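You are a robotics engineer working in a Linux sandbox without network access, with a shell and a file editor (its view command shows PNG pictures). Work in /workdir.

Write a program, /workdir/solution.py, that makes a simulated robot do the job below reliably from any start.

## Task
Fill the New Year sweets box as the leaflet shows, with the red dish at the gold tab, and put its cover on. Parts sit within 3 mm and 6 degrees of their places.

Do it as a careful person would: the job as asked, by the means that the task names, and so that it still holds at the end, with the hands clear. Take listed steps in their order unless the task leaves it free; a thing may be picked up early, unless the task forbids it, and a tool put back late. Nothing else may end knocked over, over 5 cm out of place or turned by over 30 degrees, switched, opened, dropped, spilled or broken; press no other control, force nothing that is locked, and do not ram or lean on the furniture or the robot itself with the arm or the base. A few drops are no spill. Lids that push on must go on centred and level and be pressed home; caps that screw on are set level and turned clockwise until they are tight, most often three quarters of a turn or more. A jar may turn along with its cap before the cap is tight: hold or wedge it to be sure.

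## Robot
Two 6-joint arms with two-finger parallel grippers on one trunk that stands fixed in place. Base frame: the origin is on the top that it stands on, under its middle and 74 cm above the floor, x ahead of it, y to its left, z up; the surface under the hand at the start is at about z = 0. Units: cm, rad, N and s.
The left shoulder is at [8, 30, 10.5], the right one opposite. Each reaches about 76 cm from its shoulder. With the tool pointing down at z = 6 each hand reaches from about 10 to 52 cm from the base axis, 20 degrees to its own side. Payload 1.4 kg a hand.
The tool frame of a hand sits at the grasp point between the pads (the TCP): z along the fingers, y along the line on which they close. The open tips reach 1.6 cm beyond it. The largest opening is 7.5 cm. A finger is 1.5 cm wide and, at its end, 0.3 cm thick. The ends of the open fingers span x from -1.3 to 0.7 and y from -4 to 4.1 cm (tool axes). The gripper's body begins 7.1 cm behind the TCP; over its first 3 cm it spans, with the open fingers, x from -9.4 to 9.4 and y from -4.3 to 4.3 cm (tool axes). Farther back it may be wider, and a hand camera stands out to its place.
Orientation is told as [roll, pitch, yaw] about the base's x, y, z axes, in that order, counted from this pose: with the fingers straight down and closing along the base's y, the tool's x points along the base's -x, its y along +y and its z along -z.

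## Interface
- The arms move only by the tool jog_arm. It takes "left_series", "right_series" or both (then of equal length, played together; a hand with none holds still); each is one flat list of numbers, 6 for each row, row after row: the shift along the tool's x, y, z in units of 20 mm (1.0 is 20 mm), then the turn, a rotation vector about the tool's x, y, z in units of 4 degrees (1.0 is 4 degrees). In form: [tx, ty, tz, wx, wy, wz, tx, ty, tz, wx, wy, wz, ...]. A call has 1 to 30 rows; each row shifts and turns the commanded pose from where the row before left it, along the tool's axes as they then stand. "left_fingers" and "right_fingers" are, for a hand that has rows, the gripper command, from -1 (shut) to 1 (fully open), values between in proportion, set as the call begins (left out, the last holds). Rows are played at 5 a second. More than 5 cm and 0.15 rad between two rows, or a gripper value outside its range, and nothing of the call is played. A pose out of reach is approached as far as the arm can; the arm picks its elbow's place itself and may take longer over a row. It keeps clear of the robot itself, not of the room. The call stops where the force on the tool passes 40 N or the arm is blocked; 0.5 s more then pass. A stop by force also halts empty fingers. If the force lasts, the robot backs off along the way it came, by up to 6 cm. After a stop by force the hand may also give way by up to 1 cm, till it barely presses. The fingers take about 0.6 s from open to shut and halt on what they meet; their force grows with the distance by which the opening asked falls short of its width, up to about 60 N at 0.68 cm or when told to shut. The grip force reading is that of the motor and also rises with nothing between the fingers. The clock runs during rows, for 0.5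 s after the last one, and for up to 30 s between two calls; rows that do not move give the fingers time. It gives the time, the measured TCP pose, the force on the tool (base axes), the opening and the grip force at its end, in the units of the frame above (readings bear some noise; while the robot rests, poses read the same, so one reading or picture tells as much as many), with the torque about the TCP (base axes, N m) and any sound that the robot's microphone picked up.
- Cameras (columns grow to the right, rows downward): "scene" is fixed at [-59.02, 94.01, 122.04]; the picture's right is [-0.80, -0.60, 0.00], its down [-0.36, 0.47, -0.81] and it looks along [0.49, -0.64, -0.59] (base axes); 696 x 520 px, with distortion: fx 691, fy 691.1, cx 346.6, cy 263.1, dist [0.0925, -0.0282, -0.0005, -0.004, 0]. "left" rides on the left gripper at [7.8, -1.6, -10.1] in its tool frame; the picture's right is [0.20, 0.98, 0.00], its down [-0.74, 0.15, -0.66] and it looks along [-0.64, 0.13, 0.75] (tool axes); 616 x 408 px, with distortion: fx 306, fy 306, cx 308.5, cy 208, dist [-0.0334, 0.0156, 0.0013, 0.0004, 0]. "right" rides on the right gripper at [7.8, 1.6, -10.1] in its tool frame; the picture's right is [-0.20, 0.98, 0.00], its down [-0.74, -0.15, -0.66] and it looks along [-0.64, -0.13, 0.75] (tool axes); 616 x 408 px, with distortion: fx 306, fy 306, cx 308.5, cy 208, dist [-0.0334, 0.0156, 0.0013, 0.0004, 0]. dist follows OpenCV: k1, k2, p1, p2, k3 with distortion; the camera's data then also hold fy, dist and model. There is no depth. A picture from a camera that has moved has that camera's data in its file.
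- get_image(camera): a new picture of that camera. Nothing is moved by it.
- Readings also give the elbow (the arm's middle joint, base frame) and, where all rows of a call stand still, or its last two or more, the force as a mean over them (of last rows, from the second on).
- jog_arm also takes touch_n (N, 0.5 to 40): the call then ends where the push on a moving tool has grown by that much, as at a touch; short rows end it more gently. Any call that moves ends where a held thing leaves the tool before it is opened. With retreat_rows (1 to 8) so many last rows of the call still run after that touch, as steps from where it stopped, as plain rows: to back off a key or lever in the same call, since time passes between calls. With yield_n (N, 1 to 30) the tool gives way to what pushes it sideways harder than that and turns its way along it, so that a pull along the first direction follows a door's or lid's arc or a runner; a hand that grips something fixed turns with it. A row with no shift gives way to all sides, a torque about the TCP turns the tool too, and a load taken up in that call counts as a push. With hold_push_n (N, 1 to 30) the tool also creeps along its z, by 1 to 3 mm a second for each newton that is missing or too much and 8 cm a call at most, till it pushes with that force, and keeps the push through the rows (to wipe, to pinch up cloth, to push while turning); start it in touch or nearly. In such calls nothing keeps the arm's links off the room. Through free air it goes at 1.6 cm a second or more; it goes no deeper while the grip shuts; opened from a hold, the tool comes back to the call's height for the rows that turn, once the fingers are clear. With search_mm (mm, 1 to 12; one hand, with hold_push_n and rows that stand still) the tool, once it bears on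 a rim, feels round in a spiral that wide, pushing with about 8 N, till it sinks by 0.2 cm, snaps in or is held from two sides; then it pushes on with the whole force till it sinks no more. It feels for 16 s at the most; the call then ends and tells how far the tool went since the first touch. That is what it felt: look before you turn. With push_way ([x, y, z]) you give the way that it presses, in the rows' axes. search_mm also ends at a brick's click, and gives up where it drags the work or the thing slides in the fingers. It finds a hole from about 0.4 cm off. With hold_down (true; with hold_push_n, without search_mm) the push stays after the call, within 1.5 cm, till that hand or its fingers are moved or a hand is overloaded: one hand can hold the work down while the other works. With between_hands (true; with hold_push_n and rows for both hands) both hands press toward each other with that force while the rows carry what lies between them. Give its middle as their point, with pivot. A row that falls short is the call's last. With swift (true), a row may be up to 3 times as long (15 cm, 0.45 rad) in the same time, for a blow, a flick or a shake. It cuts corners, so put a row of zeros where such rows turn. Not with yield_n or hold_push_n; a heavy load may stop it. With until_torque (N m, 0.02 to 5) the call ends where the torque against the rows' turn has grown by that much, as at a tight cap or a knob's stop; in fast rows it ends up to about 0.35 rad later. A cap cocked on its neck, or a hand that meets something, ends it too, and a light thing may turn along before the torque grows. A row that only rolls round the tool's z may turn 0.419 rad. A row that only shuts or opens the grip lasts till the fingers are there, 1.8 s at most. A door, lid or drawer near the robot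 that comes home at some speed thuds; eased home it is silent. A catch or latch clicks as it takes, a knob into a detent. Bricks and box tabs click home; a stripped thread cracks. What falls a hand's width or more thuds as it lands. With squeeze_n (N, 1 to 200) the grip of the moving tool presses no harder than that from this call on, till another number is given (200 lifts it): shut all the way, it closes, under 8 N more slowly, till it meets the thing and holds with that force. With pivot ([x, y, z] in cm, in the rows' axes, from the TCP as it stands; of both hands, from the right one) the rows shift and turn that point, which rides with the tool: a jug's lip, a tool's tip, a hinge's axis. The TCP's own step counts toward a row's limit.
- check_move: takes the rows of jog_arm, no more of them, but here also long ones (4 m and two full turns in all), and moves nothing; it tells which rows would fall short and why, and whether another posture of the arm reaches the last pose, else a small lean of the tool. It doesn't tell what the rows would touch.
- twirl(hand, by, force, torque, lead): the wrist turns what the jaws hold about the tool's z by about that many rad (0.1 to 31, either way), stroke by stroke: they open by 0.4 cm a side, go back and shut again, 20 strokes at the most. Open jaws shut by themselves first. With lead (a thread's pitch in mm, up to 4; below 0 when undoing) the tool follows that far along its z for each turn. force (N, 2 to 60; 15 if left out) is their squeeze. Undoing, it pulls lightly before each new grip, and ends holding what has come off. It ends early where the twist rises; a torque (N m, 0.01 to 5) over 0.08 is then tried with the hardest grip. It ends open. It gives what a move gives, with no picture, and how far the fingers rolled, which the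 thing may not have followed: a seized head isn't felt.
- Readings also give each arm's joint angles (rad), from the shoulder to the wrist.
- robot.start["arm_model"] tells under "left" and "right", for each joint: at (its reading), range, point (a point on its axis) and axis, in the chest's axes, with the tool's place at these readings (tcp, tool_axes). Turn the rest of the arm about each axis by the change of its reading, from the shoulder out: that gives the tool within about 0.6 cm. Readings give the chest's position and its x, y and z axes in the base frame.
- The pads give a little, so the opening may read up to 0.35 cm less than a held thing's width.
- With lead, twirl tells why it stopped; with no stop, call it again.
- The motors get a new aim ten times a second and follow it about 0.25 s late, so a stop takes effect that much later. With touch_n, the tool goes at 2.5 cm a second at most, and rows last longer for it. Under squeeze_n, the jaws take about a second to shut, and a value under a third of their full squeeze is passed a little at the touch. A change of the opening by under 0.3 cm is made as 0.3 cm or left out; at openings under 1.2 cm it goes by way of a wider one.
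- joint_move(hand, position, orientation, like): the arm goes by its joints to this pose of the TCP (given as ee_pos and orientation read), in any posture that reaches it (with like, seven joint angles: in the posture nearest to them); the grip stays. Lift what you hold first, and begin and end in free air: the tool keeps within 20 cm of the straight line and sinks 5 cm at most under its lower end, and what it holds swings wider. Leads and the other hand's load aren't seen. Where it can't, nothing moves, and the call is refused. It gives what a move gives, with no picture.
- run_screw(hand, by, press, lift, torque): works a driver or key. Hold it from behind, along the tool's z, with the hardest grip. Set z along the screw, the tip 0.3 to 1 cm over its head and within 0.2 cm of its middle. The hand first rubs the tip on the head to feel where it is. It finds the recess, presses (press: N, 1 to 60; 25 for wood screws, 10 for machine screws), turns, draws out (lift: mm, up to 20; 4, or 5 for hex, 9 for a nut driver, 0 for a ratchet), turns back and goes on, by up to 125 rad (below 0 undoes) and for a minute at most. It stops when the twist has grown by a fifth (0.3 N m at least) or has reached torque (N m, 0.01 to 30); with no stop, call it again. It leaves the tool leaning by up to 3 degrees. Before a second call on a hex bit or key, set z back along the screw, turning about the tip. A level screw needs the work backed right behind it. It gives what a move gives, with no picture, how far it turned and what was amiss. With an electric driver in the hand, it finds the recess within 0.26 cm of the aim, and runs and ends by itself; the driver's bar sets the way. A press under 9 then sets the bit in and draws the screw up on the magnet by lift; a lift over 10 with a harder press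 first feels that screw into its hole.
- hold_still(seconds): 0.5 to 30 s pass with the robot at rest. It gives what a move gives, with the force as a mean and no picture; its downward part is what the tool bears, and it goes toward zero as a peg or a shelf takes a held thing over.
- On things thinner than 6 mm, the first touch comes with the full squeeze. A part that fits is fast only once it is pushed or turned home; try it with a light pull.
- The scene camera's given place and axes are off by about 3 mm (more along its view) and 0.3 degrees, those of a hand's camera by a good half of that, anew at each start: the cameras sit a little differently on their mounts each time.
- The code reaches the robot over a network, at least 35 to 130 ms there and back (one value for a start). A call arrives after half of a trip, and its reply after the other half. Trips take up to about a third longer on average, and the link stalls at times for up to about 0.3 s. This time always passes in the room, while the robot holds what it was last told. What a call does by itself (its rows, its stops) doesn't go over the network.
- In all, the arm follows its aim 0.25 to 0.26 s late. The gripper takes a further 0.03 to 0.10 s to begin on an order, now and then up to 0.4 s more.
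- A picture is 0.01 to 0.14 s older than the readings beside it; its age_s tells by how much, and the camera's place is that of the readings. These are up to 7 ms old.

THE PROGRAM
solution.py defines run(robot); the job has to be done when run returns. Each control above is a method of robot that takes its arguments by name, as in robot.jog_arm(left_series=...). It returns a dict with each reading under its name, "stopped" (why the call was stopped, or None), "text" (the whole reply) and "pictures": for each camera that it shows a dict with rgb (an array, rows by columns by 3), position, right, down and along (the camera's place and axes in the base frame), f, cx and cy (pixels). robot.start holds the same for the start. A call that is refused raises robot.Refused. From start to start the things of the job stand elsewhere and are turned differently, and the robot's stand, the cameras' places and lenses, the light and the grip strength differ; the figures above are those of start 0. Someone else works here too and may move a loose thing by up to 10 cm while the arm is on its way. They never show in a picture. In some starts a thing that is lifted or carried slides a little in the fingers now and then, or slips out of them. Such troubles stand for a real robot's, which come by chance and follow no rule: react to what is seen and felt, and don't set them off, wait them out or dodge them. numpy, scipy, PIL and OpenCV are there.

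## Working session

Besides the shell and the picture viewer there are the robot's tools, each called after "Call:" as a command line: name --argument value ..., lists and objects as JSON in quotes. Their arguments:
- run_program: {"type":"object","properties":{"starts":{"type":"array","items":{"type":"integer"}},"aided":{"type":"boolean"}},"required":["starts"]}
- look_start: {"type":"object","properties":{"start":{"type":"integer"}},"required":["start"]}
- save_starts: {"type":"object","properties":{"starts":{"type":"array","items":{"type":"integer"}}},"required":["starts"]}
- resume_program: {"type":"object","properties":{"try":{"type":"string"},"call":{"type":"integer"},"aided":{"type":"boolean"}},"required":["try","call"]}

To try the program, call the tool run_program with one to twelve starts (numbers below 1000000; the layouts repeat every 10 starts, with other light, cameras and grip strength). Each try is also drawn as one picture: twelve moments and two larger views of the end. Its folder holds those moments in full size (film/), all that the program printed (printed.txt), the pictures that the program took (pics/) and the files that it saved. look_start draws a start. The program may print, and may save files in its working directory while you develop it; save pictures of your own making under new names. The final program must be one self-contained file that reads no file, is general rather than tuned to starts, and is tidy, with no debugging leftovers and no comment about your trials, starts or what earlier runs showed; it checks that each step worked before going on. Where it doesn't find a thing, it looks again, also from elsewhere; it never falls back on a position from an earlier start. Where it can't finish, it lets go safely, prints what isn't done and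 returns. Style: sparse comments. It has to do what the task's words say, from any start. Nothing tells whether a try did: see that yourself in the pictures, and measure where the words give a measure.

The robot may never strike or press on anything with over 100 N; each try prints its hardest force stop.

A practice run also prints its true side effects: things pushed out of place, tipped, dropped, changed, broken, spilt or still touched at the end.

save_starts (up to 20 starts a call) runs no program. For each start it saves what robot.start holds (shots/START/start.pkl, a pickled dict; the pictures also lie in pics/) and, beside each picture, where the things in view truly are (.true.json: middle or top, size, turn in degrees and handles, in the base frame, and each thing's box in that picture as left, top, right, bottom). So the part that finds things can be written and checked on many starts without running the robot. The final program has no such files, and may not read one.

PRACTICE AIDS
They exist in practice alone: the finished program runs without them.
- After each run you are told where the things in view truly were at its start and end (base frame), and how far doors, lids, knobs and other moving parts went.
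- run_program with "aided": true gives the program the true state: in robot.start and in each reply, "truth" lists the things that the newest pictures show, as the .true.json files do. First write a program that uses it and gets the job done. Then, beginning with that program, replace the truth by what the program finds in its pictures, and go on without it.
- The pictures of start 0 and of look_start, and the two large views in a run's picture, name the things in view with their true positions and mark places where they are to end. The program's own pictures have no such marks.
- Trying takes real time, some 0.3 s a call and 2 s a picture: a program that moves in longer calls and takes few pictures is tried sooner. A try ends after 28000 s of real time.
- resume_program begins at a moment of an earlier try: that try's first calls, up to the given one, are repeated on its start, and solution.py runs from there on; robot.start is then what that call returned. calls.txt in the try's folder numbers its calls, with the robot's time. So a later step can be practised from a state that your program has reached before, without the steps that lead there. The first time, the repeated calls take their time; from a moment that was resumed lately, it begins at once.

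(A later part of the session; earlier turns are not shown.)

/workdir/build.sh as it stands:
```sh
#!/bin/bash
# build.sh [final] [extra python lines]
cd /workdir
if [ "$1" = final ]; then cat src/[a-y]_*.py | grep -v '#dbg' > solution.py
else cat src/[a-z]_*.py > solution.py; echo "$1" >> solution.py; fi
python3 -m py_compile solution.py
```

```bash
cd /workdir && ./build.sh final && wc solution.py && sed -n 1,450p solution.py
```

```text
 1580  9531 78717 solution.py
"""Fills the New Year sweets box and puts its cover on. Lengths are in cm, angles in rad."""
import collections
import contextlib
import functools
import itertools
import operator

import cv2
import numpy as np

UP = np.array([0., 0., 1.])
FINGERS_DOWN = np.diag([-1., 1., -1.])
rating = operator.itemgetter(0)


class Trouble(Exception):
    """A step did not work."""


class Slipped(Trouble):
    """The held thing has left the fingers."""


# ---------------------------------------------------------------- geometry

def rotation(vector):
    return cv2.Rodrigues(np.asarray(vector, float))[0]


def rotation_vector(R):
    return cv2.Rodrigues(np.ascontiguousarray(R))[0].ravel()


def about_z(angle):
    return rotation([0, 0, angle])


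def wrap(angle):
    return (angle + np.pi) % (2 * np.pi) - np.pi


def pose(position=(0, 0, 0), R=None):
    T = np.eye(4)
    T[:3, 3] = position
    if R is not None:
        T[:3, :3] = R
    return T


def upright(x, y, yaw, z=0.):
    return pose([x, y, z], about_z(yaw))


def yaw_of(T):
    return np.arctan2(T[1, 0] - T[0, 1], T[0, 0] + T[1, 1])


def lean_of(T):
    return np.arccos(np.clip(T[2, 2], -1, 1))


def raised(T, height, way=UP):
    return pose(height * way) @ T


def inv(T):
    return pose(-T[:3, :3].T @ T[:3, 3], T[:3, :3].T)


def apply(T, points):
    return points @ T[:3, :3].T + T[:3, 3]


def nudged(T, change):
    return T @ pose(change[:3], rotation(change[3:]))


def difference(A, B):
    D = inv(A) @ B
    return np.r_[D[:3, 3], rotation_vector(D[:3, :3])]


def length(vectors):
    return np.linalg.norm(vectors, axis=-1)


def ramp(x, low, high):
    return np.clip((x - low) / (high - low), 0, 1)


def circle(radius, corners=48):
    angles = np.arange(corners) * 2 * np.pi / corners
    return radius * np.c_[np.cos(angles), np.sin(angles)]


def at_height(points, z):
    return np.concatenate([points, np.full(points.shape[:-1] + (1,), z)], -1)


# ---------------------------------------------------------------- the arm

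class Chain:
    """Kinematics. Joints: azimuth, shoulder, elbow, wrist pitch, wrist side tilt, roll."""

    def __init__(self, start, side):
        model, used = start['arm_model'][side], [0, 1, 3, 4, 5, 6]
        chest = np.array(start['chest position'])
        self.home = np.array(model['at'])[used]
        self.limits = np.array(model['range'])[used]
        self.points = p = np.array(model['point'])[used] + chest
        axes = np.array(model['axis'])[used]
        self.axes = a = axes / length(axes)[:, None]
        u, _, vt = np.linalg.svd(np.array(model['tool_axes']).T)
        self.tool = pose(np.array(model['tcp']) + chest, u @ vt)
        wrist = p[5] + a[5] * ((p[4] - p[5]) @ a[5])
        self.wrist = apply(inv(self.tool), wrist)
        self.outward = np.cross(a[1], UP)
        self.links = [self.planar(v) for v in (p[1] - p[0], p[2] - p[1], p[3] - p[2], wrist - p[3])]

    def planar(self, vector):
        return complex(vector[2], vector @ self.outward)

    def frames(self, q):
        motions = [pose(p - R @ p, R) for p, R in zip(self.points, map(rotation, self.axes * (q - self.home)[:, None]))]
        return list(itertools.accumulate(motions, np.matmul))

    def forward(self, q):
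        return self.frames(q)[-1] @ self.tool

    def inverse(self, T):
        wrist = apply(T, self.wrist) - self.points[0]
        azimuth = np.arctan2(wrist[1], wrist[0]) - np.arctan2(self.outward[1], self.outward[0])
        R = about_z(-azimuth) @ T[:3, :3] @ self.tool[:3, :3].T
        pitch_axis, side_axis, roll_axis = self.axes[[1, 4, 5]]
        pointing = R @ roll_axis
        handed = pitch_axis @ np.cross(side_axis, roll_axis)
        side = np.arcsin(np.clip(pitch_axis @ pointing * np.sign(handed), -1, 1))
        side -= np.arctan(pitch_axis @ roll_axis / handed)
        sideways = rotation(side_axis * side)
        pitch = np.angle(self.planar(pointing) / self.planar(sideways @ roll_axis))
        roll = rotation_vector((rotation(pitch_axis * pitch) @ sideways).T @ R) @ roll_axis
        foot, upper, fore, hand = self.links
        span = complex(wrist[2], np.hypot(*wrist[:2])) - foot - hand * np.exp(1j * pitch)
        cosine = (abs(span) ** 2 - abs(upper) ** 2 - abs(fore) ** 2) / (2 * abs(upper) * abs(fore))
        if abs(cosine) > 1:
            return None
        bend = np.arccos(cosine)
        rise = np.angle(span) - np.angle(abs(upper) + abs(fore) * np.exp(1j * bend))
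        shoulder = rise - np.angle(upper)
        elbow = rise + bend - np.angle(fore) - shoulder
        q = self.home + [azimuth * self.axes[0][2], shoulder, elbow, pitch - shoulder - elbow, side, roll]
        middle = self.limits.mean(1)
        return middle + wrap(q - middle)

    def margin(self, q):
        return min((q - self.limits[:, 0]).min(), (self.limits[:, 1] - q).min())


# Sections of a finger in tool axes: z, back x, front x, thickness at the back and at the front.
FINGER = np.array([[1.6, -.5, .9, .25, .25], [-1.27, -2.75, .78, .4, .66], [-5.45, -6.2, .75, .9, 2.4], [-7.1, -9.4, .75, 1.2, 2.4]])
BITE = np.array([-.1, 0, .9])
FULL_OPENING = 7.5
BODY = np.array([*itertools.product((-9.4, -4, 1.5), (-5, 0, 5), (-7.1, -10)),
                 *itertools.product((-11, -4.4, 2), (-4, 4), (-14, -19)),
                 *itertools.product((6.8, 10), (0, 3.4), (-9, -12.5))])


def finger_sections(opening, side):
    return np.array([[[back, side * opening / 2, z], [front, side * opening / 2, z],
                      [front, side * (opening / 2 + thick), z], [back, side * (opening / 2 + thin), z]]
                     for z, back, front, thin, thick in FINGER])


def finger_tips(opening):
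    sections = np.hstack([finger_sections(opening, side)[:2] for side in (1, -1)])
    return np.vstack([sections[0] + (sections[1] - sections[0]) * share for share in (0, .15, .3)])


def hand_points(opening, count=9):
    points = [BODY]
    for side in (1, -1):
        sections = finger_sections(opening, side)
        points += [a + (b - a) * share for a, b in zip(sections, sections[1:]) for share in np.linspace(0, 1, count)]
    return np.vstack(points)


class Arm:
    """Moves one arm. Joint vectors are motor readings; poses are corrected by offsets and shift."""

    def __init__(self, robot, side):
        self.robot, self.side = robot, side
        self.chain = Chain(robot.start, side)
        self.offsets, self.shift, self.lag = np.zeros(6), np.zeros(3), np.zeros(6)
        self.note(robot.start)
        self.aim, self.gripping = self.q, False

    def note(self, reply):
        roll, pitch, yaw = reply[self.side + '_orientation']
        R = about_z(yaw) @ rotation([0, pitch, 0]) @ rotation([roll, 0, 0]) @ FINGERS_DOWN
        self.reading = pose(reply[self.side + '_ee_pos'], R)
        q = self.chain.inverse(self.reading)
        self.q = np.array(reply[self.side + '_joint angles'])[[0, 1, 3, 4, 5, 6]] if q is None else q
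        self.opening, self.support = reply[self.side + '_opening'], reply[self.side + '_wrist_force'][2]

    @property
    def base(self):
        return self.chain.points[0][:2] + self.shift[:2]

    def polar(self, point):
        x, y = point[:2] - self.base
        return np.hypot(x, y), np.arctan2(y, x)

    def cartesian(self, radius, azimuth, z):
        return np.r_[self.base + radius * np.array([np.cos(azimuth), np.sin(azimuth)]), z]

    def inward(self, T):
        return -about_z(self.polar(T[:3, 3])[1])[:, 0]

    def tool(self, q=None):
        return pose(self.shift) @ self.chain.forward((self.q if q is None else q) + self.offsets)

    def joints(self, T, margin=.03):
        q = self.chain.inverse(pose(-self.shift) @ T)
        if q is None or self.chain.margin(q - self.offsets) < margin:
            return None
        return q - self.offsets

    def series(self, path, start):
        poses = [self.chain.forward(q) for q in [start, *path]]
        steps = np.array([difference(a, b) for a, b in zip(poses, poses[1:])])
        return {self.side + '_series': (steps / ([2] * 3 + [np.radians(4)] * 3)).ravel().tolist()}

    def can_follow(self, path):
        coarse = path[::-1][::len(path) // 30 + 1][::-1]
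        return 'every row is in reach' in self.robot.check_move(**self.series(coarse, self.aim))

    def play(self, path, pace=3., **options):
        """Follows the joint vectors and comes to rest. Returns False if the arm was stopped or fell short."""
        rows = []
        for a, b in zip([self.aim, *path], path):
            step = difference(self.chain.forward(a), self.chain.forward(b))
            count = int(max(length(step[:3]) / pace, length(step[3:]) / .125, np.abs(b - a).max() / .125)) + 1
            rows += [a + (b - a) * (i + 1) / count for i in range(count)]
        rows.append(rows[-1])
        for first in range(0, len(rows), 30):
            part = rows[first:first + 30]
            reply = self.robot.jog_arm(**self.series(part, self.aim), **options)
            self.note(reply)
            stopped = reply['stopped'] or any('out of reach' in key for key in reply)
            self.aim = self.q if stopped else part[-1]
            if self.gripping and (self.opening < .08 or 'left the tool' in (reply['stopped'] or '')):
                raise Slipped('it has slipped out of the fingers')
            if stopped:
                return False
        return True

    def grip(self, opening):
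        self.gripping = False
        if abs(opening - self.opening) > .15:
            self.play([self.aim] * 4, **{self.side + '_fingers': 2 * opening / FULL_OPENING - 1})
        self.gripping = opening == 0

    def reach(self, T):
        q = self.joints(T, .005)
        if q is None:
            raise Trouble('a pose is out of reach')
        return q

    def arrive(self, T, tolerance=.08, tries=4):
        """Comes down on T, every joint always from the same side, so that friction's lag repeats and is learnt."""
        q = self.reach(T)
        run_up = self.reach(raised(T, .8)) - q
        run_up[1:4] = np.sign(run_up[1:4]) * np.maximum(np.abs(run_up[1:4]), .018)
        run_up[[0, 4, 5]] = .016
        for _ in range(tries):
            if not self.play([q + run_up - self.lag] * 2 + [q - self.lag]):
                return False
            miss = self.tool()[:3, 3] - T[:3, 3]
            self.lag = np.clip(self.lag + .75 * (self.q - q), -.06, .06)
            if length(miss * [1, 1, .4]) < tolerance:
                break
        return True

    def lower(self, T, step=.8, way=UP):
        """Goes down to T in short steps, or until it bears on something. Returns how far above T the tool stayed."""
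        height, in_air = (self.tool() - T)[:3, 3] @ way, self.support
        for rest in [*np.linspace(height, 0, int(abs(height) / step) + 2)[1:], 0, 0]:
            goal = raised(T, rest, way)
            q = self.reach(goal)
            free = self.play([q - self.lag], pace=.5)
            miss, bearing = (self.tool() - goal)[2, 3], self.support - in_air > 2.5
            if not free or miss > (.35 if bearing else 1.) or rest == 0 and (bearing or miss < .25):
                break
            self.lag = self.lag + (.4 if rest else .7) * (self.q - q)
        return (self.tool() - T)[:3, 3] @ way

    def rise(self, height, way=UP):
        start = self.tool()
        path = [self.joints(raised(start, h, way), .005) for h in np.linspace(0, height, int(height) + 2)[1:]]
        path = list(itertools.takewhile(lambda q: q is not None, path))
        return bool(path) and self.play([q - self.lag * [1, 0, 0, 0, 1, 1] for q in path])


# ---------------------------------------------------------------- the things of the job

SECTORS = ('red', 'green', 'blue', 'yellow', 'white', 'pink')  # anticlockwise from the tab, as on the leaflet
STEPS = ('red', 'blue', 'green', 'pink', 'white', 'yellow', 'purple', 'cover')
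FLOOR, FLANGE, DIVIDER, BOX_WALL = .97, 1.06, 2.16, 3.
DISH_HEIGHT, DISH_FILL, DISH_WALL, DISH_CHAMFER, DISH_CENTRE = 3.2, 1.5, .3, .43, 8.25

AWAY, FACING = -1, 1
# An edge counts where the face 'shown' is turned to the eye and the face 'hidden' away; 'into' points into its colour.
EDGE = np.dtype([('point', float, 3), ('along', float, 3), ('shown', float, 3), ('hidden', float, 3), ('into', float, 3),
                 ('weight', float), ('colour', 'U8')])


def edge(corners, z, side, when, colour, weight=1., step=.35, top=True, closed=True, bevel=0.):
    """Samples of a level edge, seen when its side face (outer: 1, inner: -1) is AWAY from or FACING the eye."""
    samples = []
    for a, b in zip(corners, np.roll(corners, -1, 0) if closed else corners[1:]):
        along = np.r_[(b - a) / length(b - a), 0]
        outward = side * np.cross(along, UP)
        face = np.cos(bevel) * outward + np.sin(bevel) * UP
        faces = (10 * UP, face) if when == AWAY else (face, 0 * UP)
        count = max(1, round(length(b - a) / step))
        samples += [(np.r_[a + (b - a) * (i + .5) / count, z], along, *faces, -outward if top else UP, weight, colour)
                    for i in range(count)]
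    return np.array(samples, EDGE)


def corner_edge(outline, index, colour):
    """Samples of a dish's upright corner, seen when it bounds the dish in the picture."""
    before, corner, after = at_height(np.roll(outline, 1 - index, 0)[:3], 0)
    ways = [(end - corner) / length(end - corner) for end in (before, after)]
    faces = [np.cross(UP, ways[0]), np.cross(ways[1], UP)]
    return np.array([(corner + z * UP, UP, faces[i], faces[1 - i], ways[i], 1., colour)
                     for i in range(2) for z in np.linspace(.7, DISH_HEIGHT - .3, 9)], EDGE)


def side_planes(corners):
    sides = np.roll(corners, -1, 0) - corners
    normals = np.c_[sides[:, 1], -sides[:, 0]] / length(sides)[:, None]
    return normals, (normals * corners).sum(1)


def outside(planes, points):
    return (points[:, :2] @ planes[0].T - planes[1]).max(1)


class Shape:
    """A convex tray, perhaps with a knob (radius, top), and the edges by which it is recognised."""

    def __init__(self, outline, hollow, height, fill, edges, knob=None, opaque=True):
        self.outline, self.height, self.fill, self.knob, self.opaque = outline, height, fill, knob, opaque
        self.outer, self.inner = side_planes(outline), side_planes(hollow)
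        self.edges = np.concatenate(edges)
        self.rim = self.edges[self.edges['point'][:, 2] >= height]
        self.sweets = at_height(np.vstack([hollow * share for share in (.3, .5, .7)]), fill + .3)
        around = edge(outline, 0, 1, AWAY, '', step=1.2)['point'][:, :2]
        around = np.vstack([around, outline])
        self.hull = np.vstack([at_height(around, 0), at_height(around, height), at_height(around / 2, 0)])

    def clearance(self, points, with_knob=True):
        body = np.maximum(outside(self.outer, points), points[:, 2] - self.height)
        gaps = np.maximum(body, np.minimum(-outside(self.inner, points), points[:, 2] - self.fill))
        if self.knob and with_knob:
            gaps = np.minimum(gaps, np.maximum(length(points[:, :2]) - self.knob[0], points[:, 2] - self.knob[1]))
        return gaps.min()

    def hides(self, points, eye, margin):
        if not self.opaque:
            return np.zeros(len(points), bool)
        rays, z = eye - points, points[:, 2]
        within = (outside(self.outer, points) < -.1) & (z < self.height - .05) & (z > -.05)
        at_rim = points + rays * ((self.height - z) / np.maximum(rays[:, 2], 1e-6))[:, None]
        normals, offsets = self.outer
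        gap = np.c_[points[:, :2] @ normals.T - offsets, z - self.height, -z] - margin
        rate = np.c_[rays[:, :2] @ normals.T, rays[:, 2], -rays[:, 2]]
        crossing = -gap / np.where(np.abs(rate) < 1e-9, 1e-9, rate)
        enters = np.where(rate < 0, crossing, 0).max(1).clip(0)
        leaves = np.where(rate >= 0, crossing, 1).min(1)
        buried = (z < self.fill - .3) & (margin > 0)
        return np.where(within, buried | (outside(self.inner, at_rim) > -.12), leaves > enters + .01)


def sector_outline(inset=0.):
    """Corners of a sector dish about its middle; x points away from the box's axis."""
    outer, inner, gap = 12. - inset, 4.5 + inset, .27 + inset
    half_angle = np.pi / 6 - np.arcsin(gap / outer)
    angles = np.linspace(-half_angle, half_angle, 7)
    half_width = inner * np.tan(np.pi / 6) - gap / np.cos(np.pi / 6)
    arc = outer * np.c_[np.cos(angles), np.sin(angles)]
    return np.vstack([[inner, -half_width], arc, [inner, half_width]]) - [DISH_CENTRE, 0]


def dish_edges(outer, inner, sole, height, colour):
    foot = edge(outer, DISH_CHAMFER, 1, FACING, colour, .7, top=False)
    foot['hidden'] = (foot['shown'] - UP) / 5
    return [edge(outer, height, 1, AWAY, colour), edge(outer, height, 1, FACING, colour, .4),
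            edge(inner, height, -1, AWAY, colour), edge(inner, height, -1, FACING, colour, .6),
            edge(inner, DISH_FILL, -1, FACING, colour, .3, top=False),
            foot, edge(sole, 0, 1, FACING, colour, .7, top=False, bevel=-.785)]


def sector_shape(colour):
    outer, inner = sector_outline(), sector_outline(DISH_WALL)
    edges = dish_edges(outer, inner, sector_outline(DISH_CHAMFER), DISH_HEIGHT, colour)
    return Shape(outer, inner, DISH_HEIGHT, DISH_FILL, edges + [corner_edge(outer, index, colour) for index in (0, 1, -2, -1)])


def round_shape():
    edges = dish_edges(circle(4., 72), circle(3.68, 72), circle(4. - DISH_CHAMFER, 72), 3., 'purple') + [edge(circle(.775, 20), 5., 1, AWAY, 'gold')]
    return Shape(circle(4., 24), circle(3.68, 24), 3., DISH_FILL, edges, knob=(.78, 5.))


def box_shape():
    flange, outer, inner = circle(13.4, 120), circle(12.6, 120), circle(12.205, 120)
    edges = [edge(outer, BOX_WALL, 1, AWAY, 'box', step=.7), edge(inner, BOX_WALL, -1, AWAY, 'box', step=.7),
             edge(inner, FLOOR, -1, FACING, 'box', step=.7, top=False),
             edge(flange, FLANGE, 1, FACING, 'box', .15, step=.7, top=False), edge(flange, 1.17, 1, AWAY, 'box', .5, step=.7),
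             edge(circle(4.338, 64), DIVIDER, 1, AWAY, 'gold'), edge(circle(4.157, 64), DIVIDER, -1, AWAY, 'gold')]
    for k, side in itertools.product(range(6), (1, -1)):
        divider = np.array([[4.9, side * .092], [11.9, side * .092]]) @ about_z(np.pi / 6 + k * np.pi / 3)[:2, :2].T
        edges.append(edge(divider, DIVIDER, -side, AWAY, 'gold', step=.5, closed=False))
    return Shape(circle(12.6), circle(12.2), BOX_WALL, DIVIDER, edges)


def cover_shape():
    edges = [edge(circle(13.235, 120), 5.635, 1, AWAY, 'glass', step=.7, bevel=.785),
             edge(circle(13.48, 120), 5.29, 1, FACING, 'glass', step=.7, bevel=.785),
             edge(circle(13.29, 120), -.03, -1, FACING, 'glass', .7, step=.7, top=False),
             edge(circle(1.25, 36), 8.22, 1, AWAY, 'gold'), edge(circle(1.605, 36), 5.73, 1, FACING, 'gold', bevel=.6)]
    return Shape(circle(13.35), circle(1., 4), 5.6, 5.6, edges, knob=(1.3, 8.3), opaque=False)


SYMMETRY = {**dict.fromkeys(SECTORS, 2 * np.pi), 'box': np.pi / 3, 'purple': 1e-3, 'cover': 1e-3}
SHAPES = {**{name: sector_shape(name) for name in SECTORS},
          'purple': round_shape(), 'box': box_shape(), 'cover': cover_shape()}


# ---------------------------------------------------------------- pictures

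# Hue, half width and least saturation, in a picture balanced so that the table is grey.
HUES = {'red': (4, 15, .3), 'green': (135, 32, .16), 'blue': (222, 20, .24), 'yellow': (43, 11, .38),
        'pink': (-22, 20, .14), 'purple': (272, 24, .2), 'box': (0, 16, .35), 'gold': (40, 13, .38),
        'orange': (23, 9, .5), 'mint': (105, 35, .06), 'nut': (22, 12, .3), 'cream': (42, 18, .08)}
CONTENTS = {'red': 'yellow', 'green': 'cream', 'blue': 'white', 'yellow': 'red', 'white': 'orange',
            'pink': 'mint', 'purple': 'nut', 'box': 'dark'}
```

```bash
cd /workdir && sed -n 450,1030p solution.py
```

```text
def table_colour(rgb):
    values = rgb[::3, ::3].reshape(-1, 3) + 1.
    warm, cool = np.log(values[:, 0] / values[:, 1]), np.log(values[:, 2] / values[:, 1])
    table = (values[:, 1] > 90) & (values.max(1) < 250) & (warm > -.07) & (warm < .2) & (cool > -.35) & (cool < -.04)
    if table.mean() < .03:
        return np.array([190., 182, 153])
    return np.percentile(values[table, 1], 65) * np.exp([np.median(warm[table]), 0, np.median(cool[table])])


def sample(image, pixels):
    flat = pixels.reshape(len(pixels), -1, 2).astype(np.float32)
    values = cv2.remap(image, flat[..., 0], flat[..., 1], cv2.INTER_LINEAR, borderMode=cv2.BORDER_REPLICATE)
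    return values.reshape(pixels.shape[:-1] + image.shape[2:])


def camera_pose(picture):
    u, _, vt = np.linalg.svd(np.array([picture['right'], picture['down'], picture['along']]).T)
    return pose(picture['position'], u @ vt)


class View:
    def __init__(self, picture, camera):
        self.picture, self.camera, self.maps = picture, camera, {}
        balanced = picture['rgb'] / table_colour(picture['rgb'])
        self.image = cv2.GaussianBlur(balanced.astype(np.float32), (0, 0), .6)
        unclipped = self.image * (1 + .1 * ramp(picture['rgb'].astype(np.float32), 244, 254))
        self.hsv = cv2.cvtColor(unclipped, cv2.COLOR_RGB2HSV)
        self.glare = (ramp(picture['rgb'].min(2), 200, 235) * ramp(self.image.min(2), 1.1, 1.25)).astype(np.float32)
        self.free = np.zeros(self.image.shape[:2], np.float32)
        self.free[3:-3, 3:-3] = 1

    def unveil(self):
        """Takes the glass cover's haze and tint out of the colours."""
        darkest = cv2.erode(cv2.blur(self.image.min(2), (3, 3)), np.ones((41, 41), np.uint8))
        haze = cv2.blur(np.minimum(darkest, .22), (20, 20))
        clear = np.maximum(self.image * np.float32([1.04, 1, .97]) - haze[..., None], 1e-3)
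        self.hsv = cv2.cvtColor(clear, cv2.COLOR_RGB2HSV) * np.float32([1, 1.3, 1])

    def pixels(self, points):
        """Projects points given in the camera's frame."""
        p = self.picture
        k1, k2, p1, p2, k3 = p['dist']
        a, b = np.moveaxis(points[..., :2] / np.maximum(points[..., 2:], 1e-3), -1, 0)
        r2 = np.minimum(a * a + b * b, 3.)
        radial = 1 + r2 * (k1 + r2 * (k2 + r2 * k3))
        return np.stack([p['f'] * (a * radial + 2 * p1 * a * b + p2 * (r2 + 2 * a * a)) + p['cx'],
                         p['fy'] * (b * radial + p1 * (r2 + 2 * b * b) + 2 * p2 * a * b) + p['cy']], -1)

    def blank(self, points, margin=0):
        """Takes the outline of a convex body, given in the camera's frame, out of the picture."""
        hull = cv2.convexHull(np.round(self.pixels(points).clip(-5000, 5000)).astype(np.int32))
        cv2.fillConvexPoly(self.free, hull, 0)
        if margin:
            cv2.polylines(self.free, [hull], True, 0, 2 * margin)

    def read(self, image, points):
        """Values at points of the base frame; zero where they are not in sight."""
        local = apply(inv(self.camera), points)
        ahead = (local[..., 2] > 2) & (np.abs(local[..., :2]).max(-1) < 1.2 * local[..., 2])
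        return sample(image * self.free, self.pixels(local)) * ahead

    def map(self, colour):
        if colour not in self.maps:
            hue, saturation, value = np.moveaxis(self.hsv, 2, 0)
            red, green, blue = np.moveaxis(self.image, 2, 0)
            if colour == 'white':
                share = ramp(saturation, .3, .18) * ramp(value, .45, .7) * (.35 + .65 * ramp(blue - red, -.02, .04))
            elif colour == 'dark':
                share = ramp(value, .6, .4) * ramp(saturation, .45, .3)
            elif colour == 'glass':
                share = cv2.GaussianBlur(np.log((green + .02) / (red + .02)), (0, 0), 1.1).clip(-.25, .25)
            else:
                middle, width, least = HUES[colour]
                share = ramp(np.abs((hue - middle + 180) % 360 - 180), 1.25 * width, .75 * width)
                share = share * ramp(saturation, .7 * least, 1.3 * least) * ramp(value, .08, .18)
            self.maps[colour] = share.astype(np.float32)
        return self.maps[colour]

    def profile(self, colour, pixels):
        """Colours, and their likeness to the given one, averaged over the last axis of pixels."""
        likeness = sample(self.map(colour), pixels).mean(2)
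        if colour == 'glass':
            return 10 * likeness[..., None] * np.ones(3), np.ones_like(likeness)
        return sample(self.image, pixels).mean(2), np.maximum(likeness, sample(self.glare, pixels).mean(2))


def in_sight(view, shape, T, own_points, others):
    """Which of the shape's points show; T and the others' poses are in the camera's frame."""
    points = apply(T, own_points)
    shown = (points[:, 2] > 2) & (np.abs(points[:, :2]).max(1) < 1.2 * points[:, 2])
    shown &= (sample(view.free, view.pixels(points)) > .99) & ~shape.hides(own_points, inv(T)[:3, 3], -.03)
    for other, place in others:
        if other is not shape and shown.any():
            local = inv(place)
            shown[shown] = ~other.hides(apply(local, points[shown]), local[:3, 3], .15)
    return shown


def visible_edges(view, parts, T, others):
    """The edges that show of parts (shape, its edges, its pose on the whole), in the frame of the whole."""
    others, found = [*others, *[(shape, T @ place) for shape, _, place in parts]], []
    for shape, edges, place in parts:
        rays = inv(T @ place)[:3, 3] - edges['point']
        rays /= length(rays)[:, None]
        edges = edges[((edges['shown'] * rays).sum(1) > .18) & ((edges['hidden'] * rays).sum(1) < .03)]
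        edges = edges[in_sight(view, shape, T @ place, edges['point'], others)]
        edges['point'] = apply(place, edges['point'])
        edges['along'], edges['into'] = edges['along'] @ place[:3, :3].T, edges['into'] @ place[:3, :3].T
        found.append(edges)
    return np.concatenate(found)


def match_edges(view, edges, T, reach):
    """Seeks each edge along its normal in the picture. Returns pixels, normals and strengths."""
    points = apply(T, edges['point'])
    pixels = view.pixels(points)
    along = view.pixels(points + .02 * edges['along'] @ T[:3, :3].T) - pixels
    along /= length(along)[:, None] + 1e-9
    normal = np.c_[along[:, 1], -along[:, 0]]
    into = view.pixels(points + .02 * edges['into'] @ T[:3, :3].T) - pixels
    normal *= np.where((into * normal).sum(1) < 0, -1, 1)[:, None]
    along[edges['colour'] == 'glass'] *= 2.5
    steps = np.arange(-reach - 1.5, reach + 1.6, .5)
    grid = (pixels[:, None, None] + steps[:, None, None] * normal[:, None, None]
            + np.array([-1.2, 0, 1.2])[:, None] * along[:, None, None])
    colours, likeness = np.zeros(grid.shape[:2] + (3,)), np.zeros(grid.shape[:2])
    for colour in set(edges['colour']):
        chosen = edges['colour'] == colour
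        colours[chosen], likeness[chosen] = view.profile(colour, grid[chosen])
    lit = likeness * colours.max(2)
    slope = length(colours[:, 2:] - colours[:, :-2])
    before, peak, after = slope[:, 1:-3], slope[:, 2:-2], slope[:, 3:-1]
    free = sample(view.free, grid[:, :, 1]) > .99
    strength = ramp(lit[:, 6:] - lit[:, :-6], 0, .1) * likeness[:, 6:] * ramp(peak, .015, .08)
    strength *= (peak >= before) & (peak > after) & free[:, 6:] & free[:, :-6]
    offset = steps[3:-3] + .25 * np.clip((before - after) / np.minimum(before - 2 * peak + after, -1e-9), -1, 1)
    best = np.arange(len(edges)), (strength * np.exp(-.5 * (offset / (.6 * reach)) ** 2)).argmax(1)
    return pixels + offset[best][:, None] * normal, normal, strength[best]


class Fit:
    """A pose in the camera's frame, refined on the picture's edges from a guess with the given spread."""

    def __init__(self, view, parts, guess, others, spread, reach):
        self.pose, self.quality, self.count, self.merit = guess, 0., 0., 0.
        prior = np.diag(1 / np.square(spread))
        T, pixels_per_cm = guess, view.picture['f'] / length(guess[:3, 3])
        first = max(min(reach * pixels_per_cm, 24), 3)
        for span in [*np.geomspace(first, 2, round(2.6 * np.log(first / 2)) + 1), 2]:
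            edges = visible_edges(view, parts, T, others)
            if len(edges) < 12:
                return
            found, normal, strength = match_edges(view, edges, T, span)

            def misses(place):
                return ((view.pixels(apply(place, edges['point'])) - found) * normal).sum(1)

            for _ in range(3):
                miss = misses(T)
                slopes = np.stack([misses(nudged(T, change)) - miss for change in 1e-4 * np.eye(6)], 1) / 1e-4
                weight = strength * edges['weight'] / (1 + (miss / (.25 * span)) ** 2) ** 1.5 / (.35 * span) ** 2
                evidence = slopes.T @ (slopes * weight[:, None])
                T = nudged(T, -np.linalg.solve(evidence + prior, slopes.T @ (weight * miss) + prior @ difference(guess, T)))
        agreeing = (np.abs(misses(T)) < np.where(edges['colour'] == 'glass', 1.5, 1)) & (strength > .2)
        self.pose, self.count = T, edges['weight'] @ agreeing
        self.quality = self.count / edges['weight'].sum()
        self.merit = self.quality * self.count
        self.covariance = 4 * np.linalg.inv(evidence + 1e-3 * np.eye(6))

    def turn(self, angle):
        both = np.kron(np.eye(2), about_z(angle))
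        self.pose, self.covariance = self.pose @ upright(0, 0, angle), both.T @ self.covariance @ both


def stencil(corners, angle, cell, half, filled):
    image = np.zeros((2 * half + 1,) * 2, np.uint8)
    points = np.round((corners @ about_z(angle)[:2, :2].T / cell + half) * 16).astype(np.int32)
    if filled:
        cv2.fillPoly(image, [points], 255, cv2.LINE_AA, 4)
    else:
        cv2.polylines(image, [points], True, 255, 1, cv2.LINE_AA, 4)
    return (image / image.sum()).astype(np.float32)


@functools.cache
def templates(name):
    """Cell size, half width in cells, and for each angle the stencils of rim, core and surroundings."""
    cell, angles = .7 if name == 'box' else .35, [0.]
    if name in SECTORS:
        lines, angles = [sector_outline(inset) for inset in (.25, 1.9, -.8)], np.radians(np.arange(0, 360, 8))
    else:
        lines = [circle(radius) for radius in {'box': (12.5, 8.5, 14.8), 'cover': (9, 1, 4), 'purple': (3.85, 2.2, 4.8)}[name]]
    half = int(length(np.vstack(lines)).max() / cell) + 2
    return cell, half, {angle: [stencil(line, angle, cell, half, i == 1) for i, line in enumerate(lines)] for angle in angles}


def search(view, name, frame, span):
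    """Template search for a thing that stands on the frame's plane. Returns (score, pose), best first."""
    (cell, half, stencils), height = templates(name), SHAPES[name].height
    xs, ys = [cell * np.arange(-int(reach / cell) - half, int(reach / cell) + half + 1) for reach in np.broadcast_to(span, 2)]
    grid = np.stack(np.meshgrid(xs, ys), -1)

    def layer(image, level):
        return view.read(image, apply(frame, at_height(grid, level)))

    if name == 'cover':
        glass = ramp(view.map('glass'), -.02, .025) * ramp(view.hsv[..., 1], .2, .12)
        on_rim, in_core = .4 * layer(glass, height), 1.6 * layer(view.map('gold'), 7.6)
        on_halo = ramp(layer(view.hsv[..., 1], 7.), .15, .3)
    else:
        own, contents = view.map(name), view.map(CONTENTS[name])
        on_rim, in_core = cv2.GaussianBlur(layer(own, height), (0, 0), .7), layer(contents - own, height - .5)
        on_halo = np.minimum(layer(own, height), layer(own, 0))
        if name == 'white':
            on_rim, in_core = .4 * on_rim, 2 * in_core
            on_halo = .4 * on_halo + 1.5 * np.minimum(layer(contents, height), layer(contents, 0))
        on_rim = on_rim + .25 * (1 - layer(view.free, height))
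    layers, peaks, kept = [image.astype(np.float32) for image in (on_rim, in_core / 2, -on_halo)], [], []
    for angle, three in stencils.items():
        score = sum(cv2.matchTemplate(image, one, cv2.TM_CCORR) for image, one in zip(layers, three))
        row, column = np.unravel_index(score.argmax(), score.shape)
        peaks.append((float(score[row, column]), xs[column + half], ys[row + half], angle))
    for score, x, y, angle in sorted(peaks, reverse=True):
        if all(abs(wrap(angle - a)) > .5 or np.hypot(x - u, y - v) > 3 for _, u, v, a in kept):
            kept.append((score, x, y, angle))
    return [(score, frame @ upright(x, y, angle)) for score, x, y, angle in kept[:4]]
# ---------------------------------------------------------------- what stands where

LEAFLET_WIDTH, LEAFLET_HEIGHT = 42., 30.
LEAFLET_UP = np.array([np.sin(.49), 0, np.cos(.49)])
TAB = at_height(np.mgrid[13.9:14.9:.3, -1.2:1.3:.4].reshape(2, -1).T, .6)
TAB_RADIUS = 2.
MODEL_ERROR = np.diag(np.square([.07, .07, .07, .004, .004, .008]))
CALIBRATION_SPREAD = np.r_[[.08] * 6, [3.] * 3, [.15] * 3, [.003] * 3]


def find_leaflet(view):
    """Pose of the middle of the standing leaflet's front foot, or None."""
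    paper = np.log((view.image[..., 2] + .02) / (view.image[..., 0] + .02)).clip(0, .25) * ramp(view.hsv[..., 2], .45, .7)
    paper = cv2.GaussianBlur(paper, (0, 0), 1.5)
    rings = []
    for grow in (-.9, 1.2):
        y, low, high = LEAFLET_WIDTH / 2 + grow, -grow, LEAFLET_HEIGHT + grow
        ring = edge(np.array([[-y, low], [y, low], [y, high], [-y, high]]), 0, 1, AWAY, '', step=3.5)['point']
        rings.append(ring[:, :1] * [0, 1, 0] + ring[:, 1:2] * LEAFLET_UP)
    feet = at_height(np.mgrid[35:80:1., -65:45:1.].reshape(2, -1).T, 0)
    best = (.03, None)
    for yaw in np.radians(np.arange(-40, 41, 4)):
        inner, outer = [view.read(paper, feet[:, None] + ring @ about_z(yaw).T).mean(1) for ring in rings]
        i = (inner - outer).argmax()
        best = max(best, (inner[i] - outer[i], upright(*feet[i, :2], yaw)), key=rating)
    return best[1]


def leaflet_clearance(points):
    ahead = points @ np.cross(LEAFLET_UP, [0, 1, 0])
    return np.maximum(ahead, np.abs(points[:, 1]) - LEAFLET_WIDTH / 2).min()


def seat_of(name):
    """Where a part belongs, in the box's frame."""
    if name in SECTORS:
        return upright(0, 0, SECTORS.index(name) * np.pi / 3) @ pose([DISH_CENTRE, 0, FLOOR])
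    return pose([0, 0, FLANGE if name == 'cover' else FLOOR])


def turned_like(name, place, model):
    """The place; for a round thing, turned about its axis as the model is."""
    return place if name in SECTORS else place @ upright(0, 0, yaw_of(inv(place) @ model))


def offset(name, target, place):
    return difference(turned_like(name, target, place), place)


def standing(T, covariance):
    """The measured pose T, drawn toward standing level on the table."""
    bound = [2, 3, 4]
    miss = difference(T, upright(*T[:2, 3], yaw_of(T)))[bound]
    both = covariance[np.ix_(bound, bound)] + np.diag(np.square([.1, .005, .005]))
    return nudged(T, covariance[:, bound] @ np.linalg.solve(both, miss))


class Stay:
    """A thing's time at one place on the table, with its sightings by the hand camera."""
< truncated lines 287-328 >
...ps)

    def room_at(self, name, place):
        """How far a part that is set down at the place stays from the other things and from the box's tab."""
        points, tab = apply(raised(place, 2.), SHAPES[name].hull), apply(self.poses['box'], TAB.mean(0))
        return min(self.clearance(points, [name]), length((points - tab)[:, :2]).min() - TAB_RADIUS)

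    def loose(self):
        """The parts that have been handled and are neither seated nor known to stand on the table."""
        return self.handled - set(self.in_box) - set(self.stays)

    def topmost_on_box(self):
        near = [name for name in self.loose()
                if length((self.poses[name] - self.poses['box'])[:2, 3]) < (27 if name == 'cover' else 19)]
        return max(near, key=lambda name: (name == 'cover', self.poses[name][2, 3]), default=None)

    def hand_view(self):
        picture = self.robot.get_image(camera=self.arm.side)['pictures'][self.arm.side]
        q = self.arm.chain.inverse(camera_pose(picture) @ inv(self.given_mount))
        q = self.arm.q if q is None else q
        view = View(picture, self.arm.tool(q) @ self.mount)
        if 'cover' in self.handled:
            view.unveil()
        view.free[-82:] = 0
        for side in (1, -1):
            sections = apply(inv(self.mount), finger_sections(self.arm.opening, side))
            for lower, upper, margin in zip(sections, sections[1:], (4, 7, 10)):
                view.blank(np.vstack([lower, upper]), margin)
        return view, q

    def obstacles(self, view, without):
        return [(SHAPES[name], inv(view.camera) @ self.poses[name]) for name in SHAPES if name in self.sure - set(without)]

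    def fit(self, view, name, place, spread, reach):
        """Fits a thing near the place; the box is fitted together with the rims of the dishes in it."""
        inside = {other: seat for other, seat in self.in_box.items() if name == 'box' and other != 'cover'}
        parts = [(SHAPES[name], SHAPES[name].edges, pose())] + [(SHAPES[n], SHAPES[n].rim, seat) for n, seat in inside.items()]
        return Fit(view, parts, inv(view.camera) @ place, self.obstacles(view, [name, *inside]), spread, reach)

    def is_on_table(self, view, name, fit):
        T, slack = view.camera @ fit.pose, 1 if self.pictures > 4 else 5
        if name in self.handled and length((T - self.poses['box'])[:2, 3]) < 14:
            return False
        return lean_of(T) < .07 * slack and abs(T[2, 3]) < (.3 + .03 * length(fit.pose[:3, 3])) * slack

    def is_credible(self, view, name, fit, quality=.5, count=45):
        if name == 'box' and fit.count > 120:
            quality = .3
        if fit.quality < quality or fit.count < count:
            return False
        if not (self.is_on_table(view, name, fit) or name in self.handled and 0 < (view.camera @ fit.pose)[2, 3] < 8):
            return False
        if name in ('box', 'cover'):
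            return True
        shape = SHAPES[name]
        sweets = shape.sweets[in_sight(view, shape, fit.pose, shape.sweets, self.obstacles(view, [name]))]
        return len(sweets) > 3 and sample(view.map(CONTENTS[name]), view.pixels(apply(fit.pose, sweets))).mean() > .3

    def follow(self, view, name):
        """The fit of the held thing, which may have slid or swung between the pads; None if it does not show."""
        pads = view.camera @ inv(self.mount) @ pose(BITE)
        fits = [self.fit(view, name, self.poses[name], [.3] * 3 + [.04] * 3, .4)]
        for swing, slide in itertools.product((0, .25, -.25), (0, .7, 1.4)):
            if all(fit.quality < .65 for fit in fits):
                guess = raised(pads @ pose(R=rotation([0, swing, 0])) @ inv(pads) @ self.poses[name], -slide)
                fits.append(self.fit(view, name, guess, [1.] * 3 + [.2] * 3, 1.2))
        return max((fit for fit in fits if fit.quality > (.3 if fit is fits[0] else .4) and fit.count > 20),
                   key=lambda fit: fit.merit * (1.2 if fit is fits[0] else 1), default=None)

    def guesses(self, view, name, centre, span, least):
        """Rough poses of a thing that stands on the table."""
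        found = [place for score, place in search(view, name, upright(*centre, 0), span) if score > least]
        if name != 'box':
            return found
        yaw = yaw_of(self.poses[name]) if name in self.sure else 0
        found = [upright(*place[:2, 3], yaw + turn) for place in found for turn in (0, .35, -.35, .7, -.7)[:5 if self.in_box else 3]]
        return found + [place @ inv(seat) for dish, seat in self.in_box.items() if dish in SECTORS
                        for score, place in search(view, dish, upright(*centre, 0, FLOOR), span + 9)[:1] if score > .7]

    def askew_guesses(self, view, name, centre, span):
        """Rough poses of a thing that lies on others."""
        leans = [(0, 0, 1.), (0, 0, 3.5)] + [(lean, way, 2.5) for lean, ways in ((.35, 6), (.7, 8)) for way in np.arange(ways) * 2 * np.pi / ways]
        frames = [pose([*centre, z], rotation(about_z(way)[:, 0] * lean)) for lean, way, z in leans]
        found = [match for frame in frames for match in search(view, name, frame, span)[:2]]
        return [place for score, place in sorted(found, key=rating, reverse=True)[:8] if score > .45]

    def recognise(self, view, name, wanted):
        """The fit of a thing, near its last place or else farther off; None if it does not show."""
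        fits, near = [], None

        def best():
            return max((fit for fit in fits if self.is_credible(view, name, fit)),
                       key=lambda fit: fit.merit * (1.15 if fit is near else 1), default=None)

        if name in self.sure and self.pictures > 3:
            spread = (1, 1, .4, .03, .03, .15) if name in self.stays or name == 'box' else (.7, .7, .7, .1, .1, .1)
            near = self.fit(view, name, self.poses[name], spread, .7)
            fits.append(near)
            seat = self.poses['box'] @ seat_of(name)
            if name in self.handled and length((self.poses[name] - seat)[:2, 3]) < 6:
                seated = self.fit(view, name, seat, (.4, .4, .03, .003, .003, .03), .5 if name == 'cover' else .3)
                if seated.merit > .75 * near.merit and self.is_credible(view, name, seated, .45, 30):
                    return seated
            if near.quality > .6 and near.count > 30:
                return near
        elif name != 'box' and self.pictures < 4:
            return None
        if name in self.sure:
            centre, span = self.poses[name][:2, 3], 13
        else:
            centre, span = apply(view.camera, np.array([0, 0, 1.2 * view.camera[2, 3]]))[:2], 28
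        spread = (3, 3, 3, .1, .1, .3) if self.pictures < 5 else (2, 2, .6, .04, .04, .3)
        guesses = self.guesses(view, name, centre, span, .35 if wanted else .65)
        fits += [self.fit(view, name, guess, spread, 1.8 if name == 'box' else 1.2) for guess in guesses]
        if wanted and name in self.handled and (best() is None or best().quality < .7):
            fits += [self.fit(view, name, guess, (2, 2, 2, .25, .25, .3), 1.2) for guess in self.askew_guesses(view, name, centre, span)]
        return best()

    def look(self, *wanted):
        """Takes a hand picture and updates what it shows. Returns the poses as measured in this picture."""
        view, q = self.hand_view()
        self.pictures += 1
        fits = {}
        if self.held:
            self.poses[self.held] = self.arm.tool(q) @ self.in_hand
        for name in sorted(SHAPES, key=lambda name: (name != self.held, name != 'box')):
            if name == self.held:
                fit = self.follow(view, name)
            else:
                fit = (name in wanted or name not in self.in_box) and self.recognise(view, name, name in wanted)
            if fit:
                fits[name] = fit
                self.record(view, q, name, fit)
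        self.calibrate()
        view.camera = self.arm.tool(q) @ self.mount
        if 'box' in fits and (not self.oriented or not self.in_box):
            self.orient_box(view, fits['box'])
        self.seen = {name: standing(view.camera @ fit.pose, fit.covariance) if name in self.stays else view.camera @ fit.pose
                     for name, fit in fits.items()}
        for name in self.handled & set(self.seen) - {self.held}:
            self.judge_seat(name)
        self.poses.update({name: self.poses['box'] @ seat for name, seat in self.in_box.items()})
        if self.held in self.seen:
            self.in_hand = inv(self.arm.tool(q)) @ self.seen[self.held]
        return self.seen

    def judge_seat(self, name):
        miss = offset(name, self.seen.get('box', self.poses['box']) @ seat_of(name), self.seen[name])
        self.in_box.pop(name, None)
        if length(miss[:2]) < .6 and -.8 < miss[2] < .45 and length(miss[3:]) < .07:
            self.in_box[name] = seat_of(name) @ upright(*np.clip(.6 * miss[[0, 1, 5]], [-.12, -.12, -.02], [.12, .12, .02]))

    def record(self, view, q, name, fit):
        self.sure.add(name)
        self.poses[name] = view.camera @ fit.pose
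        if name == self.held or name in self.handled and not self.is_on_table(view, name, fit):
            self.stays.pop(name, None)
            return
        place, stay = standing(self.poses[name], fit.covariance), self.stays.get(name)
        distance = length(fit.pose[:3, 3])
        moved = length(place[:2, 3] - stay.place[:2]) if stay else np.inf
        turned = stay and name in SECTORS and abs(wrap(yaw_of(place) - stay.place[2])) > .13
        jumped = turned or moved > (.045 * distance if self.pictures > 4 else 8)
        if name == 'box' and not jumped:
            fit.turn(np.pi / 3 * round(wrap(stay.place[2] - yaw_of(place)) / (np.pi / 3)))
            place = standing(view.camera @ fit.pose, fit.covariance)
        if jumped or not stay.sightings:
            stay = Stay(place, stay.anchor if moved < 7 and not stay.sightings else None)
        if not stay.sightings:
            self.history.append(stay)
        self.stays[name], self.poses[name] = stay, place
        covariance = fit.covariance + MODEL_ERROR * (distance / 20) ** 2
        stay.sightings.append((q, fit.pose, np.linalg.inv(np.linalg.cholesky(covariance)), SYMMETRY[name]))
        if name == 'box':
            self.oriented = self.oriented and not jumped
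            self.poses.update({other: place @ seat for other, seat in self.in_box.items()})

    def orient_box(self, view, fit):
        """Tells the box's six like turns apart by the gold tab and by the sweets already in it."""
        marks = [('gold', TAB)] + [(CONTENTS[name], apply(seat, SHAPES[name].sweets)) for name, seat in self.in_box.items() if name in SECTORS]
        turns, others = [upright(0, 0, k * np.pi / 3) for k in range(6)], self.obstacles(view, ['box', *self.in_box])

        def likeness(colour, points, T):
            return np.mean(sample(view.map(colour), view.pixels(apply(T, points))) * in_sight(view, SHAPES['box'], T, points, others))

        scores = np.array([sum(likeness(*mark, fit.pose @ turn) for mark in marks) for turn in turns])
        second, best = np.sort(scores)[-2:]
        if best > .35 + 1.3 * second:
            angle = scores.argmax() * np.pi / 3
            fit.turn(angle)
            self.stays['box'].place[2] += angle
            self.poses['box'] = self.poses['box'] @ upright(0, 0, angle)
            self.oriented = True

    def calibrate(self):
        """Least squares for joint offsets, base shift, camera mount and the things' places, over all sightings."""
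        arm, size = self.arm, 15 + 3 * len(self.history)
        for _ in range(4 if self.pictures < 8 else 2):
            normal, gradient = np.zeros((size, size)), np.zeros(size)
            for i, stay in enumerate(self.history):
                own = np.arange(15 + 3 * i, 18 + 3 * i)
                columns = np.r_[:15, own]
                for q, seen, whiten, symmetry in stay.sightings:
                    miss, slopes = self.sighting_miss(q, seen, upright(*stay.place), symmetry)
                    miss, slopes = whiten @ miss, whiten @ slopes
                    weight = 1 / (1 + miss @ miss / (16 if self.pictures > 4 else 4000))
                    normal[np.ix_(columns, columns)] += weight * slopes.T @ slopes
                    gradient[columns] += weight * slopes.T @ miss
                normal[own, own] += .01
                if stay.anchor is not None:
                    miss = stay.place[:2] - stay.anchor
                    weight = 1 / (1 + miss @ miss / 4)
                    normal[own[:2], own[:2]] += weight
                    gradient[own[:2]] += weight * miss
            normal[:15, :15] += np.diag(CALIBRATION_SPREAD ** -2)
            gradient[:15] += np.r_[arm.offsets, arm.shift, self.mount_error] / CALIBRATION_SPREAD ** 2
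            step = -np.linalg.solve(normal, gradient)
            arm.offsets, arm.shift, self.mount_error = arm.offsets + step[:6], arm.shift + step[6:9], self.mount_error + step[9:15]
            for stay, change in zip(self.history, step[15:].reshape(-1, 3)):
                stay.place += change
        for name, stay in self.stays.items():
            self.poses[name] = upright(*stay.place)

    def sighting_miss(self, q, seen, place, symmetry):
        arm = self.arm
        frames = [pose(arm.shift) @ frame for frame in arm.chain.frames(q + arm.offsets)]
        camera = frames[-1] @ arm.chain.tool @ self.mount
        measured = camera @ seen
        spare = symmetry * round(wrap(yaw_of(measured) - yaw_of(place)) / symmetry)
        place = place @ upright(0, 0, spare)
        joint_axes = np.array([frame[:3, :3] @ axis for frame, axis in zip(frames, arm.chain.axes)])
        joint_points = np.array([apply(frame, point) for frame, point in zip(frames, arm.chain.points)])
        none, camera_axes = np.zeros((3, 3)), camera[:3, :3].T
        shifts = np.vstack([np.cross(joint_axes, measured[:3, 3] - joint_points), np.eye(3), camera_axes,
                            np.cross(camera_axes, measured[:3, 3] - camera[:3, 3]), -np.diag([1., 1, 0])])
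        turns = np.vstack([joint_axes, none, none, camera_axes, -np.diag([0, 0, 1.])])
        return difference(place, measured), np.c_[shifts @ place[:3, :3], turns @ place[:3, :3]].T


# ---------------------------------------------------------------- the job

OPENINGS = {**dict.fromkeys(SECTORS, 2.), 'purple': 3.4, 'cover': 5.}
WIDTHS = {**dict.fromkeys(SECTORS, .25), 'purple': 1.45, 'cover': 2.45}
TIP_HEIGHTS = {**dict.fromkeys(SECTORS, 1.65), 'purple': 2.8, 'cover': 6.3}
LEVELS = {**dict.fromkeys(STEPS, ((4.7, .18), (2.65, .12))), 'cover': ((4.8, .3), (3.5, .12))}
HOOK_OPENING = .3
BODY_MARGIN = .7
ROLLS = (0, 1., -1., 1.8, -1.8)
SWEEPS = [(np.arange(-1.5, 1.3, .6) + shift, roll) for shift, roll in ((0, 0), (-.3, .7), (-.15, -.7))]
SAG = 2.  # how far a carried thing may hang below its path
SIGHT_LINE = np.array([-np.sin(.42), -.06, np.cos(.42)])


def carry_height(name):
```

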